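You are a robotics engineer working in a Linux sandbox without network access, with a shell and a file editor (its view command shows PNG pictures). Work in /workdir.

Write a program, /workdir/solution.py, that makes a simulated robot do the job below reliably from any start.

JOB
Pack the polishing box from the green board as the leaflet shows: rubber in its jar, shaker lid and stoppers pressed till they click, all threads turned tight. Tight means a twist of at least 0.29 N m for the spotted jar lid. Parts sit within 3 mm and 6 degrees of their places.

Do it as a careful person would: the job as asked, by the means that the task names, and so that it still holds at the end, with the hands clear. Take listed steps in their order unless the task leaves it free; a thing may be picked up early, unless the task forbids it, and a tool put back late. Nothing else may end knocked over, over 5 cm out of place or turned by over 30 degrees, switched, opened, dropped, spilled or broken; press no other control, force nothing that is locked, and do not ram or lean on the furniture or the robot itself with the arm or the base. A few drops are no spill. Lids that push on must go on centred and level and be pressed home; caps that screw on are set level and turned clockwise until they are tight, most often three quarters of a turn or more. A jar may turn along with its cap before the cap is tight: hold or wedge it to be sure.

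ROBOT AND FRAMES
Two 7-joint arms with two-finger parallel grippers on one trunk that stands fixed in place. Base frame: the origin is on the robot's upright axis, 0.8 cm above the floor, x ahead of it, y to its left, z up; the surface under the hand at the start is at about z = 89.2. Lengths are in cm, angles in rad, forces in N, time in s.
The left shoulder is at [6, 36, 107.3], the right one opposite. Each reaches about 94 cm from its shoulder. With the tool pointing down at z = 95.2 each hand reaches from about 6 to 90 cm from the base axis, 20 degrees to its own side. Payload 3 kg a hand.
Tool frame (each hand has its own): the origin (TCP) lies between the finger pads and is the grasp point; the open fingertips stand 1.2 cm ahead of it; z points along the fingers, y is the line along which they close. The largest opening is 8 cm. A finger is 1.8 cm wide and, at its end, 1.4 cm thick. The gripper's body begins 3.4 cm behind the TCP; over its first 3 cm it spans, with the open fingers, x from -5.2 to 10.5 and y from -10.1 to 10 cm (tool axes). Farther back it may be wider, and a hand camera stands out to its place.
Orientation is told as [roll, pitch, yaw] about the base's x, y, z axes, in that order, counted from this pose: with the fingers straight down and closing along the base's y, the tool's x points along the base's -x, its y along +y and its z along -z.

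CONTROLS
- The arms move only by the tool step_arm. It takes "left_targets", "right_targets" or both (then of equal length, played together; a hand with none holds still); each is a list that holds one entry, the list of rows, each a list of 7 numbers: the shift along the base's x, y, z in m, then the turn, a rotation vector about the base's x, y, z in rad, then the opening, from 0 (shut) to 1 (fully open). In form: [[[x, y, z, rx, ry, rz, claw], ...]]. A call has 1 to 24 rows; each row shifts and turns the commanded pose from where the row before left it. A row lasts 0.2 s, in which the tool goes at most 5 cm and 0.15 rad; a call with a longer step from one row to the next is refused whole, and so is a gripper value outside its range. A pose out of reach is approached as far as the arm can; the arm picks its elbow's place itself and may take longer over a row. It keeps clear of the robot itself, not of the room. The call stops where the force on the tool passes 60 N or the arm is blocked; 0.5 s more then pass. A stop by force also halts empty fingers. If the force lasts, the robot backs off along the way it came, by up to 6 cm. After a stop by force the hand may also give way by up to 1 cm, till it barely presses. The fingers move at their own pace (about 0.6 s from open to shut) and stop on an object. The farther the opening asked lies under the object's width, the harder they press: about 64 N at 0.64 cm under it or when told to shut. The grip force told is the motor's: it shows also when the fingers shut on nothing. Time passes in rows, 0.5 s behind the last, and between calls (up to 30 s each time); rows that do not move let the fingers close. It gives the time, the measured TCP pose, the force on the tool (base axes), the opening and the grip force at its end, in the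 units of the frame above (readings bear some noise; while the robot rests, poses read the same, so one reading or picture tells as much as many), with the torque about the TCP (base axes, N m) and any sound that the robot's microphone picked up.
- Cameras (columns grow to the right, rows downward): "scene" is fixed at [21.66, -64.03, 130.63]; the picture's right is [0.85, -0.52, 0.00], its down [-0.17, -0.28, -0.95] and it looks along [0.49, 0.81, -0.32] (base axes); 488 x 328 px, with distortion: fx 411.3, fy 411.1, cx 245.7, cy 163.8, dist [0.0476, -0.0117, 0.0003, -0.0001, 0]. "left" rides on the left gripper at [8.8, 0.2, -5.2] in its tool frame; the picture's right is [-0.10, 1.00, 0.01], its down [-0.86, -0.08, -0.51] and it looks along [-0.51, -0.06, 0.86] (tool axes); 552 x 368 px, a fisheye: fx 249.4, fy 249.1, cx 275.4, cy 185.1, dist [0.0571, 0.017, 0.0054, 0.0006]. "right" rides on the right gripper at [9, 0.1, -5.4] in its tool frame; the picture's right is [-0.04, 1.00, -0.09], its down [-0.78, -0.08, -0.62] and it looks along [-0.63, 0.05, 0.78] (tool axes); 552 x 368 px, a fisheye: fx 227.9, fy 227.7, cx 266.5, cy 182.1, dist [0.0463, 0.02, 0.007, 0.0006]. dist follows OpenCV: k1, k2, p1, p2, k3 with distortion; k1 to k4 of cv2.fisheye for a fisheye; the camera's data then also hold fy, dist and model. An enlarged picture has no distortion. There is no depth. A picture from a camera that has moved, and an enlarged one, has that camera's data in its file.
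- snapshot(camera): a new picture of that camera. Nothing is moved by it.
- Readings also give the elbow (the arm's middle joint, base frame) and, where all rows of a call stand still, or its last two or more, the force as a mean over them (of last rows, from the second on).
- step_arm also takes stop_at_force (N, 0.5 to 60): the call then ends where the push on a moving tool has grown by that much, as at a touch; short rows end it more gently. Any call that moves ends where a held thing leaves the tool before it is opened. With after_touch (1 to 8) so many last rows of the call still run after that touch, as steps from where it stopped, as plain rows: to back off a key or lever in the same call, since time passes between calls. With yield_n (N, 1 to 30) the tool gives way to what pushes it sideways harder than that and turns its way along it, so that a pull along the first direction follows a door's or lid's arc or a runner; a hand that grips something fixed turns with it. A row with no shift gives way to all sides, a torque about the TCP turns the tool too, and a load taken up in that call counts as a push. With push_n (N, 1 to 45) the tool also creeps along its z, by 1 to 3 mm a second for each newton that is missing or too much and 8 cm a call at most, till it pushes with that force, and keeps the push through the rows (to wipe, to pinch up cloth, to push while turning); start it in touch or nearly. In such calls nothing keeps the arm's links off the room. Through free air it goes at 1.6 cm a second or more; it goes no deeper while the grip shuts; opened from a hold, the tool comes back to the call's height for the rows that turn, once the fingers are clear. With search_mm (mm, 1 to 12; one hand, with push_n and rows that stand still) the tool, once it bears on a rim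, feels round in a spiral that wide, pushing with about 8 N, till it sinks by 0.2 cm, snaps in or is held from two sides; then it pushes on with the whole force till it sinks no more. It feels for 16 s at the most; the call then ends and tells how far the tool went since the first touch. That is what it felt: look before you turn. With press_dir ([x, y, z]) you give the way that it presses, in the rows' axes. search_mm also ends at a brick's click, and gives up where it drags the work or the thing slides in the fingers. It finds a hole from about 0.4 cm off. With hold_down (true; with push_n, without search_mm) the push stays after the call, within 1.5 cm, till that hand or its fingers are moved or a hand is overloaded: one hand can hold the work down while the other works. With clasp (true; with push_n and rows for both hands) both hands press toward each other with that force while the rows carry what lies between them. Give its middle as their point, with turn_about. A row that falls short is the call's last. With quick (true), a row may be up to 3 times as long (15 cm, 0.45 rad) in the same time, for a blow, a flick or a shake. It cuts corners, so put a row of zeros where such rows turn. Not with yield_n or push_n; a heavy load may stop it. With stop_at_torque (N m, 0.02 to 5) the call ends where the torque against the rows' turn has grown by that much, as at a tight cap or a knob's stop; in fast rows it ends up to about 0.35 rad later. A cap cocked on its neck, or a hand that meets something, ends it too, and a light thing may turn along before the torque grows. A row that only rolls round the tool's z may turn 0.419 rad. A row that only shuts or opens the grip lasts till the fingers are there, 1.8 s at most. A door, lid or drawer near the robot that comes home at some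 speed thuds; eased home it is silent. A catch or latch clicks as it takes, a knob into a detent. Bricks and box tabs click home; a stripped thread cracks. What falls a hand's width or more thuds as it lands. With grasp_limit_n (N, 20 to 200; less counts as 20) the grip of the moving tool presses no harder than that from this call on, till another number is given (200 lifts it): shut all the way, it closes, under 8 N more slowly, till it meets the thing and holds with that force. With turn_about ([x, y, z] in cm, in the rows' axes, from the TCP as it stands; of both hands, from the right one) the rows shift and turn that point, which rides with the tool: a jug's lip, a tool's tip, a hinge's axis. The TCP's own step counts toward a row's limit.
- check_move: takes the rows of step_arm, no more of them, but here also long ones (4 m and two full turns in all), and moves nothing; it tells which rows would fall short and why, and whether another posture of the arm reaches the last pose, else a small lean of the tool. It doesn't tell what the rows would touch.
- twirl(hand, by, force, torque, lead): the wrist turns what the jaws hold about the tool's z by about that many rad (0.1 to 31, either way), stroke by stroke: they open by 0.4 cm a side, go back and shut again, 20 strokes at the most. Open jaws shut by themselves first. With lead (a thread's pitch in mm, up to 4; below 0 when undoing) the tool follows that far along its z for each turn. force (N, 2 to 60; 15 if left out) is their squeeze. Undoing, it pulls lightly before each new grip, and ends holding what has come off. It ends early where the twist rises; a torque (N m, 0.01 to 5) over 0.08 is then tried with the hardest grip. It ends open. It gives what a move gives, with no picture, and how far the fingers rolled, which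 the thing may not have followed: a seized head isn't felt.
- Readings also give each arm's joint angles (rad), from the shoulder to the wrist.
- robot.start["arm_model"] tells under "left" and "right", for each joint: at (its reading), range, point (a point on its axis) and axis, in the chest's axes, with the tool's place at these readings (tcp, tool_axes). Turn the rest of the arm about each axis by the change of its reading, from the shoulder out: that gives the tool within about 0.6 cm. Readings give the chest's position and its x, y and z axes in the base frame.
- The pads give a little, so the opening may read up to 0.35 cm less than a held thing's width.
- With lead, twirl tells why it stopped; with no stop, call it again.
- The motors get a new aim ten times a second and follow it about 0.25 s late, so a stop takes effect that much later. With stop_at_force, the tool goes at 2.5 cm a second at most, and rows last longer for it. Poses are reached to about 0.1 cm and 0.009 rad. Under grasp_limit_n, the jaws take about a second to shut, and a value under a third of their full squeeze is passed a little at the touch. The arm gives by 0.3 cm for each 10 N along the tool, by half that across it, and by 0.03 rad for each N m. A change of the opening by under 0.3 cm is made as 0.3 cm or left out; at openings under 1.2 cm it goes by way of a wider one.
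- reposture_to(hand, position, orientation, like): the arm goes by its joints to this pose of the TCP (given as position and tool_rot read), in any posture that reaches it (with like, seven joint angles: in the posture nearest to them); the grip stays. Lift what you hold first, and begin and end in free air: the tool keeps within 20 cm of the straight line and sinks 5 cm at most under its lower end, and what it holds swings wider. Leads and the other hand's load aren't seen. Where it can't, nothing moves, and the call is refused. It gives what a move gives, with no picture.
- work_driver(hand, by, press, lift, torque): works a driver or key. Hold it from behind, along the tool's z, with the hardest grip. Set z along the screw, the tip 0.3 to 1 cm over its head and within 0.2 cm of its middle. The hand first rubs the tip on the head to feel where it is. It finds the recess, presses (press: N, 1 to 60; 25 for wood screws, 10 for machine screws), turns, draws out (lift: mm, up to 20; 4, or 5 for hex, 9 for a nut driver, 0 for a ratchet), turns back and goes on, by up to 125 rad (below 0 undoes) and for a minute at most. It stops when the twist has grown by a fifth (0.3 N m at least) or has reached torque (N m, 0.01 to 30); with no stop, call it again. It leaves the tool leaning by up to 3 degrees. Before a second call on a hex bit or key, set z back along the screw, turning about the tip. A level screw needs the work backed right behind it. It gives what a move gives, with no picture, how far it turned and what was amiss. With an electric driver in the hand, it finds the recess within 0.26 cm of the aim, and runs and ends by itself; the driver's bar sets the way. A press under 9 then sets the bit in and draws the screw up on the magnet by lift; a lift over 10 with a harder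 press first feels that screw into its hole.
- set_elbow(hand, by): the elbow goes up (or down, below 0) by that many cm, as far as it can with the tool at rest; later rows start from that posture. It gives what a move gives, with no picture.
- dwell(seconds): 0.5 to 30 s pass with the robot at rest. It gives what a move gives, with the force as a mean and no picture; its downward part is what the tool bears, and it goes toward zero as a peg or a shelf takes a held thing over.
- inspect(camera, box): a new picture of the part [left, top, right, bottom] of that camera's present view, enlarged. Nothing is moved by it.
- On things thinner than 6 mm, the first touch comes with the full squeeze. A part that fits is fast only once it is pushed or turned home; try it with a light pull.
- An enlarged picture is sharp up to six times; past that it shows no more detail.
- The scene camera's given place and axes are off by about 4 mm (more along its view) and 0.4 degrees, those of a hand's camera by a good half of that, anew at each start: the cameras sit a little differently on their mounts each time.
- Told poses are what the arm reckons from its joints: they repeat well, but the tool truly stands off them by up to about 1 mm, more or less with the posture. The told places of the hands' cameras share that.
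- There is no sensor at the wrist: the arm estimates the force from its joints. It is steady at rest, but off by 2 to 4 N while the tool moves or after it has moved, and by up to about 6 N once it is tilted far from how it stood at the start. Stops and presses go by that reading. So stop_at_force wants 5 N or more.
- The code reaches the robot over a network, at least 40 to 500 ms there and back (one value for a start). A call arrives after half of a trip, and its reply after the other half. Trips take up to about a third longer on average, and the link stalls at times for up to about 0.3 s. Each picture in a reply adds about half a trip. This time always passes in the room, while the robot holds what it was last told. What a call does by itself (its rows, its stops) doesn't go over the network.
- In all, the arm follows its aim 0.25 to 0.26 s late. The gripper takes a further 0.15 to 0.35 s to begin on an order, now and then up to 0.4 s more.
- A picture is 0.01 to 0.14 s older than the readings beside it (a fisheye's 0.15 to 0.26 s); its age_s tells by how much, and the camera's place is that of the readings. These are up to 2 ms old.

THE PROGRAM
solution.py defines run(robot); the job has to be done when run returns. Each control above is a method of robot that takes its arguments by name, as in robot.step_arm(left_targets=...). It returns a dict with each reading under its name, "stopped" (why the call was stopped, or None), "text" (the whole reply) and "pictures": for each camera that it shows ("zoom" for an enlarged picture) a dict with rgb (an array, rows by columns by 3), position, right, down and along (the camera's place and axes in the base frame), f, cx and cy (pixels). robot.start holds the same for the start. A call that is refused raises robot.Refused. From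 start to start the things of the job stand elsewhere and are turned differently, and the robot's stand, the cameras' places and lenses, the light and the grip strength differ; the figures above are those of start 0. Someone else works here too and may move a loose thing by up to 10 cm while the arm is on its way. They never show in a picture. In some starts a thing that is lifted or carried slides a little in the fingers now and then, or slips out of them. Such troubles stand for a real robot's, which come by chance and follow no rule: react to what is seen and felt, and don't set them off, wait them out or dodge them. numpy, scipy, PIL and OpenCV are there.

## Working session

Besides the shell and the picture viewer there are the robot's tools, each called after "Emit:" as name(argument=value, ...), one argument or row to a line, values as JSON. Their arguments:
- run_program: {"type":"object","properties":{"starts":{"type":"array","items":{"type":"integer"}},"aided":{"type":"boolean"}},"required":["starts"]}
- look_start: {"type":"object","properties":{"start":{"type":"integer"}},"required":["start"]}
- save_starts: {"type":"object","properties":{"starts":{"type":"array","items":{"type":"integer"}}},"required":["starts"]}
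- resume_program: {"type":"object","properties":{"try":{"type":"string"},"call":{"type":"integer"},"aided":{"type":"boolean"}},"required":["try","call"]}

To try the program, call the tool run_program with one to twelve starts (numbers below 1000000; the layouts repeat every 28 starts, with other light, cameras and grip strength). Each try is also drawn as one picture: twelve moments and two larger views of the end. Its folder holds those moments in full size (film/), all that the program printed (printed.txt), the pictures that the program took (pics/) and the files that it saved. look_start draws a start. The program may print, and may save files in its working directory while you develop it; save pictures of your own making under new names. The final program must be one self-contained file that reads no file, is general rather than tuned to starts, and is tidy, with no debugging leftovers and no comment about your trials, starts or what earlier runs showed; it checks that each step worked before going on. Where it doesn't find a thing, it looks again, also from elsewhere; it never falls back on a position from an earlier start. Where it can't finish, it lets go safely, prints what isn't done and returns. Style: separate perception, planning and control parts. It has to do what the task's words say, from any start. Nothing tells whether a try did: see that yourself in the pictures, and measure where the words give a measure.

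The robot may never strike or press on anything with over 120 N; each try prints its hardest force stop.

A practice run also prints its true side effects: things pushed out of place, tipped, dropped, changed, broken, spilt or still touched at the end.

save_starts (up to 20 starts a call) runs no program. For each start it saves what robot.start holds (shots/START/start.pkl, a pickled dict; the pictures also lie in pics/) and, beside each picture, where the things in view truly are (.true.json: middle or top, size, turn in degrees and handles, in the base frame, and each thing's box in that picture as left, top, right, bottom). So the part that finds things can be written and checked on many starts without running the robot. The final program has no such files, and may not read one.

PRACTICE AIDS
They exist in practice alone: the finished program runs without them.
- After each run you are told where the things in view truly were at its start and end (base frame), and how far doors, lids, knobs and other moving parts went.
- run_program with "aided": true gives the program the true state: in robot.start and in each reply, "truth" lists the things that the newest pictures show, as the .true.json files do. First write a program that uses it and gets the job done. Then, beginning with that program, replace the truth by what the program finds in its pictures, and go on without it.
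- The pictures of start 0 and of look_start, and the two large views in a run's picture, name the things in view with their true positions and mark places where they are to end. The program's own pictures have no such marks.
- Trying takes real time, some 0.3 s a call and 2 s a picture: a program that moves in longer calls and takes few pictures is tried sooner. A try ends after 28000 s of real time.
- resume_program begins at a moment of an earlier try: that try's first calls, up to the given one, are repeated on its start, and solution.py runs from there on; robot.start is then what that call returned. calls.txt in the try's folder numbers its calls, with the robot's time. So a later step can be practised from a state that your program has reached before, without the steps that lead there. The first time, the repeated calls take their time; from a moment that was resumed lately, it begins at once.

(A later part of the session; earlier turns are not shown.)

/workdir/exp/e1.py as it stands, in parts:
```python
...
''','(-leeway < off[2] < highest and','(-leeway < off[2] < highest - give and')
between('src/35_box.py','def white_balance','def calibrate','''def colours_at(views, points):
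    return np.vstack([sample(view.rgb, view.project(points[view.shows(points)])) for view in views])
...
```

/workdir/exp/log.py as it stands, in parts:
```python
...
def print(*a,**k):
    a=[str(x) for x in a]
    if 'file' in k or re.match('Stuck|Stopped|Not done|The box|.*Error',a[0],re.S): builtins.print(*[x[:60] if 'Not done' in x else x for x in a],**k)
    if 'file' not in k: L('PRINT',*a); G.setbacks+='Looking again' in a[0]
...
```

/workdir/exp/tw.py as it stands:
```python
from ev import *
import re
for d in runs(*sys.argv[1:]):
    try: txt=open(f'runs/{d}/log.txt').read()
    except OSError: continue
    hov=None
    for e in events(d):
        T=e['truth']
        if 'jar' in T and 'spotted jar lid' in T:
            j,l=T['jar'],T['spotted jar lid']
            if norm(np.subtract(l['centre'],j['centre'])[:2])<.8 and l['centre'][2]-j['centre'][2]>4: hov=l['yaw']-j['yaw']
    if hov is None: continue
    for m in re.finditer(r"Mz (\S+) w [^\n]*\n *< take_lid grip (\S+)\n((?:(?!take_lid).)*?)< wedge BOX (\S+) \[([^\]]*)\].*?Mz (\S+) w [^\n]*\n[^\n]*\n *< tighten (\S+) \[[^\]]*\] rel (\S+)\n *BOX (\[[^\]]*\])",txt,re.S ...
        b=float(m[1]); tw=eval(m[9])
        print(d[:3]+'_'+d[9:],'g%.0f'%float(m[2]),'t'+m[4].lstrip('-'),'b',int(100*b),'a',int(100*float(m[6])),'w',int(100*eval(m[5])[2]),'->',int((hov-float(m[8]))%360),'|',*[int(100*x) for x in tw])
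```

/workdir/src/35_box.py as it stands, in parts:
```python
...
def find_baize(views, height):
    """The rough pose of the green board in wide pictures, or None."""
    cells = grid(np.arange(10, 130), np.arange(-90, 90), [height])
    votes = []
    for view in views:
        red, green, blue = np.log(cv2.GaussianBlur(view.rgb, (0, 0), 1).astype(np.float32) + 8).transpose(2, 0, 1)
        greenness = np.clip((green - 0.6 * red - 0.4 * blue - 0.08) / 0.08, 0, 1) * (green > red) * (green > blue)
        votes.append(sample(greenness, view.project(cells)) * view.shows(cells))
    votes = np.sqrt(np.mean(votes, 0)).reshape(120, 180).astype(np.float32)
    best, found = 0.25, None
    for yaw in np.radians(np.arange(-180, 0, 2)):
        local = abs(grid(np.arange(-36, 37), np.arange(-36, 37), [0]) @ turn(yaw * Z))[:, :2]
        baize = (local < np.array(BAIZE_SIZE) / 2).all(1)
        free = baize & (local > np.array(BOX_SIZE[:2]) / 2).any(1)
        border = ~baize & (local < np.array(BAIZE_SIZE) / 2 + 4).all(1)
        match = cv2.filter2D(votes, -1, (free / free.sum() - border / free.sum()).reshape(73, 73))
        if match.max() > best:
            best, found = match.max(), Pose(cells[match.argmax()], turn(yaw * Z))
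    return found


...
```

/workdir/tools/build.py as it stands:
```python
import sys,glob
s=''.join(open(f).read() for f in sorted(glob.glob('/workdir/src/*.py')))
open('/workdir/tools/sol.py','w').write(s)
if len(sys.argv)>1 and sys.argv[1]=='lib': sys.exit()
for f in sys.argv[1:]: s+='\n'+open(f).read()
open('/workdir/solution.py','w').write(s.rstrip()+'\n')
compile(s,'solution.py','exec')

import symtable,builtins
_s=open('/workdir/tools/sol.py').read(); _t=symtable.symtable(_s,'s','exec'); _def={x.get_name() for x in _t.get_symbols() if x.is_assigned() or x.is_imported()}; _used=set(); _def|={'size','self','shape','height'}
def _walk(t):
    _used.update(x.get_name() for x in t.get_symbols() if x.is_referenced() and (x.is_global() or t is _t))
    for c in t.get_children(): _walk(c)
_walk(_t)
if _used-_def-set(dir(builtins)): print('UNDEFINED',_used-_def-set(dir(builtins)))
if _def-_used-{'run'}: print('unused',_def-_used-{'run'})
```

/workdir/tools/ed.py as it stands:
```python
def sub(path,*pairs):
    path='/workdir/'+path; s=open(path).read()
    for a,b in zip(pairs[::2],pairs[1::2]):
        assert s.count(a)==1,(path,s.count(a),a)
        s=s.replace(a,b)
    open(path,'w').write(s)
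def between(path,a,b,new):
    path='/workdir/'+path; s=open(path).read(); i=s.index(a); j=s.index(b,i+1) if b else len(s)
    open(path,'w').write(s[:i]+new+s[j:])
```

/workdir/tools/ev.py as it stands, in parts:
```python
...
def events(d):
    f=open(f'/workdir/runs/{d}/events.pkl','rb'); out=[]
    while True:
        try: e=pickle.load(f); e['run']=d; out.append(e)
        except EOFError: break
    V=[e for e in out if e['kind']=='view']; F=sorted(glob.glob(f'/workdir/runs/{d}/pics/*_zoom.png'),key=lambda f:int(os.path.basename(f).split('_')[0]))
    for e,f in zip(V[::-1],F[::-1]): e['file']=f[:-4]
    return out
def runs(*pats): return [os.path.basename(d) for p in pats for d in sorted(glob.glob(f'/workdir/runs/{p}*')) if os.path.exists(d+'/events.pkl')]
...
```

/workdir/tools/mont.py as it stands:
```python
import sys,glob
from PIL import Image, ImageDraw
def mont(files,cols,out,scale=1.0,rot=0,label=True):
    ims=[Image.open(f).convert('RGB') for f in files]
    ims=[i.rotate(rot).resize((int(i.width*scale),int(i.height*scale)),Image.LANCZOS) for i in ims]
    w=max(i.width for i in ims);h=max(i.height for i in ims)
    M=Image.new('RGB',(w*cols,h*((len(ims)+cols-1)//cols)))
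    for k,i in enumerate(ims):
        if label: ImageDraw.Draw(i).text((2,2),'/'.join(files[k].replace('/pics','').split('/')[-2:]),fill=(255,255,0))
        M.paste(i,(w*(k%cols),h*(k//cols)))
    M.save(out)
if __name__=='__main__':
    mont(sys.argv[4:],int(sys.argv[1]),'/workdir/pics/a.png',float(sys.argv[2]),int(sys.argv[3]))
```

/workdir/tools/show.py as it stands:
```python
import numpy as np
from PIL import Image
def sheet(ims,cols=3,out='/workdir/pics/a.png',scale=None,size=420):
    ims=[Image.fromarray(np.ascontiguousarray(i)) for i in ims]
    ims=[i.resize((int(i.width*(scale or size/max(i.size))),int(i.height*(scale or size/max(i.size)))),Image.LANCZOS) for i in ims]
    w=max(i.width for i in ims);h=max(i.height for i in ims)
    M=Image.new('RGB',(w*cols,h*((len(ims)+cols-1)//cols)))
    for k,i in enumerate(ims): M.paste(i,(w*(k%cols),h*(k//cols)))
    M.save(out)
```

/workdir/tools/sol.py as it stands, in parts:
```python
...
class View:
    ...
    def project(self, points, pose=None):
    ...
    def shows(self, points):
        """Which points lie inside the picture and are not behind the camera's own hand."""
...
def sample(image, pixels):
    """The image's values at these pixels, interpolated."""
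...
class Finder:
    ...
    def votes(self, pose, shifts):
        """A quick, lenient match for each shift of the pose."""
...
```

```bash
cd /workdir && ./py - <<'EOF'
from ed import *
sub('src/35_box.py','''        red, green, blue = np.log(cv2.GaussianBlur(view.rgb, (0, 0), 1).astype(np.float32) + 8).transpose(2, 0, 1)
        greenness = np.clip((green - 0.6 * red - 0.4 * blue - 0.08) / 0.08, 0, 1) * (green > red) * (green > blue)
        votes.append(sample(greenness, view.project(cells)) * view.shows(cells))
''','''        red, green, blue = np.log(cv2.GaussianBlur(view.rgb, (0, 0), 1).astype(np.float32) + 8).transpose(2, 0, 1)
        greenness = green - 0.6 * red - 0.4 * blue
        greener = np.clip((greenness - np.median(greenness) - 0.04) / 0.08, 0, 1)
        votes.append(sample(greener, view.project(cells)) * view.shows(cells))
''','best, found = 0.25, None','best, found = 0.3, None',
'"""The rough pose of the green board in wide pictures, or None."""','"""The rough pose of the board, which is greener than most of a wide picture whatever its tint; or None."""')
EOF
sed -n 5,27p src/35_box.py
./py tools/build.py exp/log.py
cat > /tmp/g.py <<'EOF'
from ev import *
G={}
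for d in runs('04','05','06'):
    try: E=events(d)
    except Exception as e: continue
    for e in E[::-1]:
        if e.get('gains'):
            for h,g in e['gains'].items(): G[d.split('_')[1],h]=np.array(g)
            break
A=np.array(list(G.values())); print(len(A),A.min(0),A.max(0),np.log(A).std(0))
EOF
timeout 500 ./py /tmp/g.py; ./py tools/mont.py 3 1 0 shots/202/pics/000_left.png shots/202/pics/000_right.png shots/510/pics/000_left.png
```

```text
def find_baize(views, height):
    """The rough pose of the board, which is greener than most of a wide picture whatever its tint; or None."""
    cells = grid(np.arange(10, 130), np.arange(-90, 90), [height])
    votes = []
    for view in views:
        red, green, blue = np.log(cv2.GaussianBlur(view.rgb, (0, 0), 1).astype(np.float32) + 8).transpose(2, 0, 1)
        greenness = green - 0.6 * red - 0.4 * blue
        greener = np.clip((greenness - np.median(greenness) - 0.04) / 0.08, 0, 1)
        votes.append(sample(greener, view.project(cells)) * view.shows(cells))
    votes = np.sqrt(np.mean(votes, 0)).reshape(120, 180).astype(np.float32)
    best, found = 0.3, None
    for yaw in np.radians(np.arange(-180, 0, 2)):
        local = abs(grid(np.arange(-36, 37), np.arange(-36, 37), [0]) @ turn(yaw * Z))[:, :2]
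        baize = (local < np.array(BAIZE_SIZE) / 2).all(1)
        free = baize & (local > np.array(BOX_SIZE[:2]) / 2).any(1)
        border = ~baize & (local < np.array(BAIZE_SIZE) / 2 + 4).all(1)
        match = cv2.filter2D(votes, -1, (free / free.sum() - border / free.sum()).reshape(73, 73))
        if match.max() > best:
            best, found = match.max(), Pose(cells[match.argmax()], turn(yaw * Z))
    return found


50 [0.93 0.94 0.9 ] [1.16 1.05 1.06] [0.04 0.03 0.04]
```

Emit:
run_program(
  starts=[202,510],
  aided=true,
)

```text
start 202: the program ran to its end; ended at 1167 s after 630 calls; force stops 0; side effects: none; picture: runs/064_start202/film.png
truly, at the start (base frame, cm): stone polish bottle middle [81.8, -8.7, 96.5], turned 169.0 degrees; stone spirit bottle middle [75.7, -16.7, 96.5], turned -85.0 degrees; stone oil bottle middle [75.1, -10.2, 96.5], turned -111.0 degrees; small rubber jar middle [88.5, 23.1, 95.0], turned -93.0 degrees; small polishing rubber middle [76.2, 25.3, 94.3], turned -169.0 degrees; pumice shaker middle [70.5, 30.8, 93.8], turned -128.0 degrees; short polish brush middle [71.6, 36.0, 97.9], turned 3.0 degrees; shellac stick middle [66.7, -7.4, 92.2], turned 143.0 degrees; small cork block middle [70.6, -18.9, 93.8], turned 150.0 degrees; cork stopper middle [56.0, -13.7, 91.5], turned 111.0 degrees; cork stopper middle [59.2, 4.1, 91.5], turned -172.0 degrees; cork stopper middle [60.4, -18.9, 91.5], turned -121.0 degrees; spotted jar lid middle [83.1, 34.3, 92.3], turned -145.0 degrees; shaker lid middle [83.7, 46.9, 90.9], turned -127.0 degrees; fitted polishing box middle [75.1, 9.3, 94.1], turned -102.0 degrees; baize work board middle [75.3, 9.2, 92.3], turned -102.0 degrees
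truly, at the end (base frame, cm): stone polish bottle middle [81.1, 16.0, 97.7], turned 107.0 degrees; stone spirit bottle middle [79.5, 8.8, 97.7], turned -167.0 degrees; stone oil bottle middle [78.3, 2.3, 97.7], turned 18.0 degrees; small rubber jar middle [72.9, 17.1, 97.2], turned 102.0 degrees; small polishing rubber middle [72.8, 17.1, 96.9], turned -169.0 degrees; pumice shaker middle [71.0, 10.3, 96.4], turned -157.0 degrees; short polish brush middle [77.8, -1.7, 99.0], turned -107.0 degrees; shellac stick middle [73.5, -0.9, 96.2], turned -12.0 degrees; small cork block middle [69.5, 3.1, 96.2], turned -102.0 degrees; cork stopper middle [78.3, 2.3, 102.7], turned -92.0 degrees; cork stopper middle [79.5, 8.8, 102.7], turned 166.0 degrees; cork stopper middle [81.1, 16.0, 102.7], turned -43.0 degrees; spotted jar lid middle [72.9, 17.1, 100.2], turned 168.0 degrees; shaker lid middle [71.0, 10.3, 98.4], turned -69.0 degrees
The box is packed.

start 510: the program ran to its end; ended at 1175 s after 549 calls; force stops 0; side effects: none; picture: runs/064_start510/film.png
truly, at the start (base frame, cm): stone polish bottle middle [81.8, -8.7, 96.5], turned 169.0 degrees; stone spirit bottle middle [75.7, -16.7, 96.5], turned -85.0 degrees; stone oil bottle middle [75.1, -10.2, 96.5], turned -111.0 degrees; small rubber jar middle [88.5, 23.1, 95.0], turned -93.0 degrees; small polishing rubber middle [76.2, 25.3, 94.3], turned -169.0 degrees; pumice shaker middle [70.5, 30.8, 93.8], turned -128.0 degrees; short polish brush middle [71.6, 36.0, 97.9], turned 3.0 degrees; shellac stick middle [66.7, -7.4, 92.2], turned 143.0 degrees; small cork block middle [70.6, -18.9, 93.8], turned 150.0 degrees; cork stopper middle [56.0, -13.7, 91.5], turned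 111.0 degrees; cork stopper middle [59.2, 4.1, 91.5], turned -172.0 degrees; cork stopper middle [60.4, -18.9, 91.5], turned -121.0 degrees; spotted jar lid middle [83.1, 34.3, 92.3], turned -145.0 degrees; shaker lid middle [83.7, 46.9, 90.9], turned -127.0 degrees; fitted polishing box middle [75.1, 9.3, 94.1], turned -102.0 degrees; baize work board middle [75.3, 9.2, 92.3], turned -102.0 degrees
truly, at the end (base frame, cm): stone polish bottle middle [80.9, 16.1, 97.7], turned 107.0 degrees; stone spirit bottle middle [79.5, 8.9, 97.7], turned -167.0 degrees; stone oil bottle middle [78.1, 2.4, 97.7], turned 17.0 degrees; small rubber jar middle [72.8, 17.1, 97.2], turned -68.0 degrees; small polishing rubber middle [72.8, 16.9, 96.9], turned 173.0 degrees; pumice shaker middle [71.1, 10.5, 96.4], turned -130.0 degrees; short polish brush middle [78.0, -1.7, 99.0], turned -107.0 degrees; shellac stick middle [73.5, -0.8, 96.2], turned -11.0 degrees; small cork block middle [69.4, 3.1, 96.2], turned -102.0 degrees; cork stopper middle [79.5, 8.9, 102.7], turned -81.0 degrees; cork stopper middle [80.9, 16.1, 102.7], turned 176.0 degrees; cork stopper middle [78.1, 2.4, 102.7], turned -53.0 degrees; spotted jar lid middle [72.8, 17.1, 100.2], turned 170.0 degrees; shaker lid middle [71.1, 10.5, 98.4], turned -138.0 degrees
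The box is packed.
```

```bash
cd /workdir && ls -d runs/06[3-9]* ; for r in 064_start202 064_start510; do ./py tools/sm.py $r | cut -c1-220 | head -40; ./py exp/tw.py $r | tail -8 | cut -c1-220; done; ls /tmp/end.py; ./py - <<'EOF'
from ev import *
for d in runs('064'):
    for e in events(d)[::-1]:
        if e.get('gains'): print(d,e['gains']); break
EOF
```

```text
runs/064_start202
runs/064_start510
== 064_start202
 doubt shaker;63 jar l[22,23] SLIP !jar slipped out. | . | . | 125 lid l[0,0] g51 0.8 | . | . | 282 oil r[0,0] rest | 313 stick l[7,8,45,-45] rest | 342 stick r[45,-45] SLIP !shellac stick slipped out. | . | 394 oil r[0,
064_202 g51 t16 b 6 a -12 w 21 -> 270 | 31 34 40 43 45 43 33 31 41 71 72 71 62 56 75 61 79 73 73 65
== 064_start510
. | . | 99 lid l[0,0] g33 1.13 | . | . | 257 stick r[-3,0,45,-45] rest | . | 313 oil r[0,0] rest | 343 block l[23,23]? | . | . | . | 437 stopper l[-8,-8]s | . | . | 520 brush l[23,23] !The box is packed. | END 549 1174.5
064_510 g34 t15 b 14 a -10 w -15 -> 271 | -3 12 15 19 26 34 31 35 43 40 42 41 68 84 91 113
/tmp/end.py
064_start202 {'left': array([0.99, 1.02, 0.99]), 'right': array([0.91, 1.04, 1.07])}
064_start510 {'left': array([0.94, 1.02, 1.06]), 'right': array([0.92, 1.01, 1.09])}
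```

View /workdir/runs/064_start202/film.png

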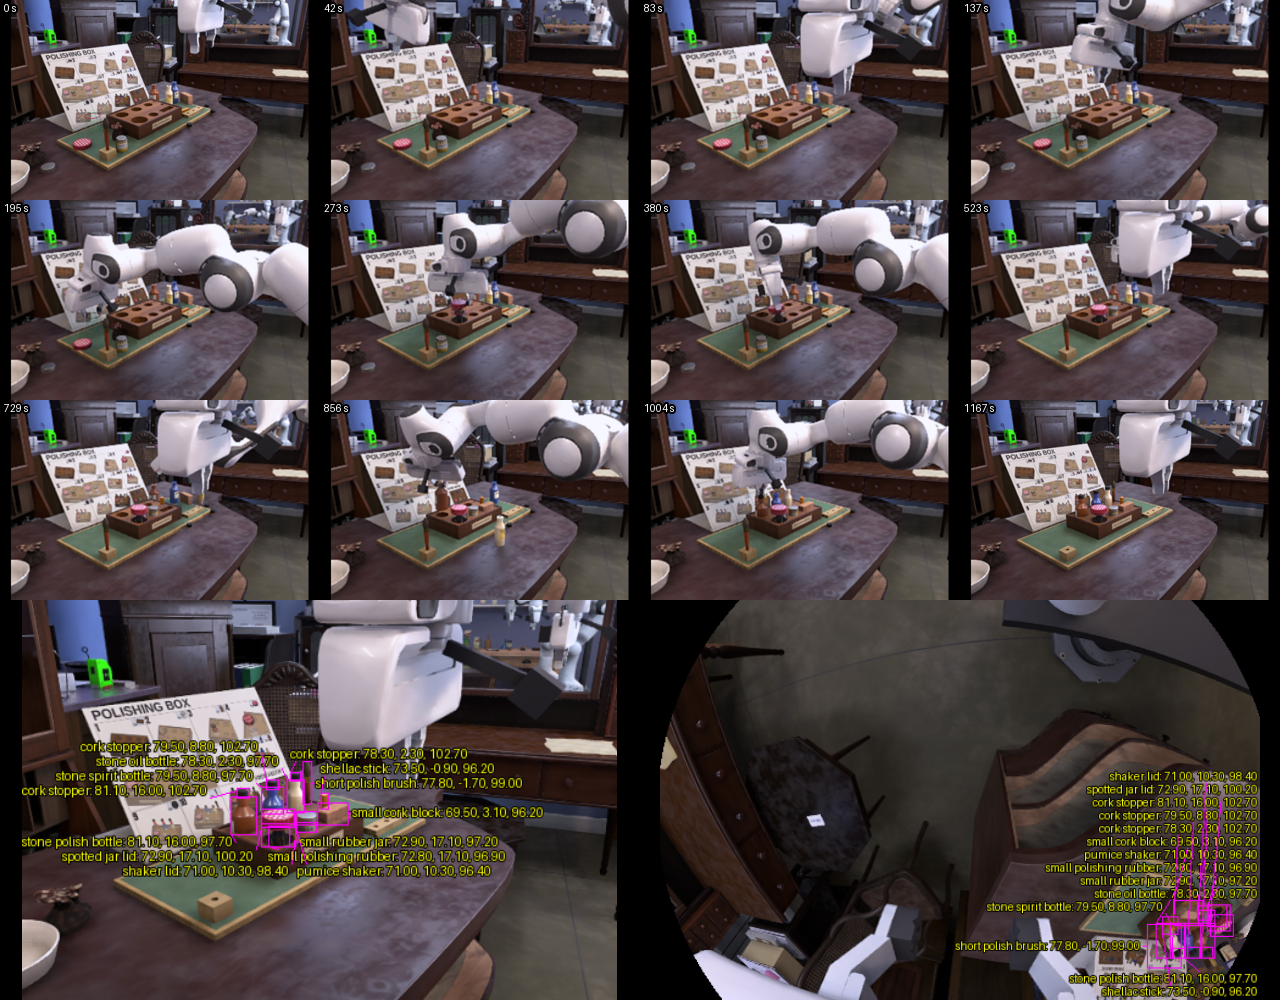

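```bash
cd /workdir && ./py tools/build.py && cp solution.py bak/final_v5.py && cp -r src bak/src19 && diff bak/final_v4.py solution.py; wc -l solution.py; awk 'length>120' solution.py | wc -l; grep -nE "truth|open\(|pickle|imwrite|\.save|debug|TODO" solution.py; grep -n "print(" solution.py; python -m pyflakes solution.py 2>&1 | head; cat /tmp/end.py | head -40
```

```text
816c816
<     """The rough pose of the green board in wide pictures, or None."""
---
>     """The rough pose of the board, which is greener than most of a wide picture whatever its tint; or None."""
821,822c821,823
<         greenness = np.clip((green - 0.6 * red - 0.4 * blue - 0.08) / 0.08, 0, 1) * (green > red) * (green > blue)
<         votes.append(sample(greenness, view.project(cells)) * view.shows(cells))
---
>         greenness = green - 0.6 * red - 0.4 * blue
>         greener = np.clip((greenness - np.median(greenness) - 0.04) / 0.08, 0, 1)
>         votes.append(sample(greener, view.project(cells)) * view.shows(cells))
824c825
<     best, found = 0.25, None
---
>     best, found = 0.3, None
2763 solution.py
0
2102:    def open(self, opening):
2387:                    hand.open(opening)
2516:            hand.open(widest_opening(self.relief, hand.pose, min(hand.width + 2 * GAP, WIDEST), 1.4))
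2633:            hand.open(width + 1.8)
2655:        hand.open(2 * self.part.kind.shape.radius + 1.8)
2681:                print(f"Stuck: {setback}.")
2723:            print(f"Planning anew: {setback}.")
2725:            print(f"Looking again: {setback}.")
2760:        print(f"Stopped: {setback}.")
2763:    print("Not done: " + ", ".join(left) if left else "The box is packed.")
python3.13: No module named pyflakes
import numpy as np
# order: polish, spirit, oil, jar, shaker, brush, stick, block | stoppers polish, spirit, oil | jar lid, shaker lid, rubber
D={188:(93.4,[[66.2,25,97],[65.1,17.7,97],[64.2,11.2,97],[57.9,25.5,96.5],[56.5,18.7,95.7],[63.9,7,98.3],[59.7,7.7,95.5],[55.4,11.4,95.5],[66.2,25,102],[65.1,17.7,102],[64.2,11.2,102],[57.9,25.5,99.6],[56.5,18.7,97.8],[57.8,25.5,96.3]]),
189:(93.2,[[69.7,-6.3,96.8],[66.1,-12.6,96.8],[62.7,-18.3,96.8],[62.3,-2.6,96.3],[58.5,-8.5,95.5],[61,-22,98.1],[57.2,-19.7,95.3],[54.7,-14.8,95.3],[69.7,-6.3,101.8],[66.1,-12.6,101.8],[62.7,-18.3,101.8],[62.3,-2.6,99.4],[58.5,-8.5,97.6],[62.4,-2.5,96.1]]),
190:(93.9,[[75.1,8.3,97.5],[72.9,1.4,97.5],[70.8,-4.9,97.5],[67.1,10.3,97],[64.6,3.9,96.2],[70,-8.9,98.8],[65.8,-7.6,96],[62.2,-3.2,96],[75.1,8.3,102.5],[72.9,1.4,102.5],[70.8,-4.9,102.5],[67.1,10.3,100],[64.6,3.9,98.2],[67,10.3,96.7]]),
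191:(94.5,[[68.2,7.6,98.1],[66.2,.5,98.1],[64.7,-5.9,98.1],[59.9,9.1,97.6],[57.9,2.4,96.8],[64,-9.9,99.4],[59.8,-8.9,96.6],[55.8,-4.8,96.6],[68.2,7.6,103.1],[66.2,.5,103.1],[64.7,-5.9,103.1],[59.9,9.1,100.6],[57.9,2.4,98.8],[59.8,9,97.3]]),
192:(93.3,[[71.6,8,96.9],[70.4,.8,96.9],[69.2,-5.7,96.9],[63.5,8.8,96.4],[61.8,2.2,95.6],[69,-9.7,98.2],[64.6,-9,95.4],[60.4,-5.3,95.4],[71.6,8,101.9],[70.4,.8,101.9],[69.2,-5.7,101.9],[63.5,8.8,99.4],[61.8,2.2,97.6],[63.4,8.9,96.1]]),
193:(92.8,[[77.2,7.2,96.4],[74.9,.2,96.4],[72.9,-6.1,96.4],[69,9.2,95.9],[66.5,2.6,95.1],[71.9,-10.1,97.7],[67.7,-8.8,94.9],[64.2,-4.5,94.9],[77.2,7.2,101.4],[74.9,.2,101.4],[72.9,-6.1,101.4],[69,9.2,99],[66.5,2.6,97.1],[68.9,9.3,95.6]]),
194:(93.0,[[69.8,20,96.6],[68.2,12.9,96.6],[66.7,6.5,96.6],[61.6,21.3,96.1],[59.8,14.5,95.3],[66.3,2.4,97.9],[61.9,3.3,95.1],[58,7.3,95.1],[69.8,20,101.6],[68.2,12.9,101.6],[66.7,6.5,101.6],[61.6,21.3,99.1],[59.8,14.5,97.3],[61.4,21.1,95.8]]),
195:(93.6,[[77.1,21.8,97.2],[75.7,14.5,97.2],[74.4,7.9,97.2],[68.9,22.6,96.7],[67.3,16,95.9],[74,4,98.5],[69.8,4.7,95.7],[65.7,8.6,95.7],[77.1,21.8,102.2],[75.7,14.5,102.2],[74.4,7.9,102.2],[68.9,22.6,99.7],[67.3,16,97.9],[69.1,22.7,96.4]]),
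196:(92.9,[[74.6,21.2,96.5],[72.8,14.2,96.5],[71.3,7.6,96.5],[66.5,22.7,96],[64.5,16.1,95.2],[70.8,3.8,97.8],[66.3,4.7,95],[62.5,8.8,95],[74.6,21.2,101.5],[72.8,14.2,101.5],[71.3,7.6,101.5],[66.5,22.7,99.1],[64.5,16.1,97.2],[66.4,22.6,95.8]]),
197:(92.7,[[70.6,4.6,96.3],[67.7,-2.1,96.3],[64.9,-8.3,96.3],[62.7,7.3,95.8],[59.6,1.2,95],[63.7,-12,97.7],[59.6,-10.4,94.8],[56.4,-5.7,94.8],[70.6,4.6,101.4],[67.7,-2.1,101.4],[64.9,-8.3,101.4],[62.7,7.3,98.9],[59.6,1.2,97.1],[63,7.3,95.6]]),
198:(93.1,[[69.3,6.3,96.7],[67.9,-.9,96.7],[66.4,-7.3,96.7],[61.2,7.4,96.2],[59.3,.8,95.4],[66,-11.2,98],[61.7,-10.4,95.2],[57.7,-6.4,95.2],[69.3,6.3,101.8],[67.9,-.9,101.8],[66.4,-7.3,101.8],[61.2,7.4,99.3],[59.3,.8,97.5],[61.1,7.6,96]])}
P=np.array([[-7.8,4.4],[-.5,4.4],[6.2,4.4],[-7.2,-3.8],[-.3,-4.2],[10.2,4.8],[10.2,.4],[7.2,-4.4]]); P=P[[0,1,2,3,4,5,6,7,0,1,2,3,4,3]]@[1,1j]
H=np.array([3.6,3.6,3.6,3.1,2.3,4.9,2.1,2.1,8.6,8.6,8.6,6.2,4.3,2.9])
for s,(z,E) in D.items():
    E=np.array(E,float); q=E[:,:2]@[1,1j]; a,b=P-P.mean(),q-q.mean(); r=(b*a.conj()).sum(); e=abs(b-a*r/abs(r))
    print(s,'worst xy mm: rigid parts %.1f, rubber %.1f; worst z mm %.1f'%(10*e[:-1].max(),10*e[-1],10*abs(E[:,2]-z-H).max()))
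```

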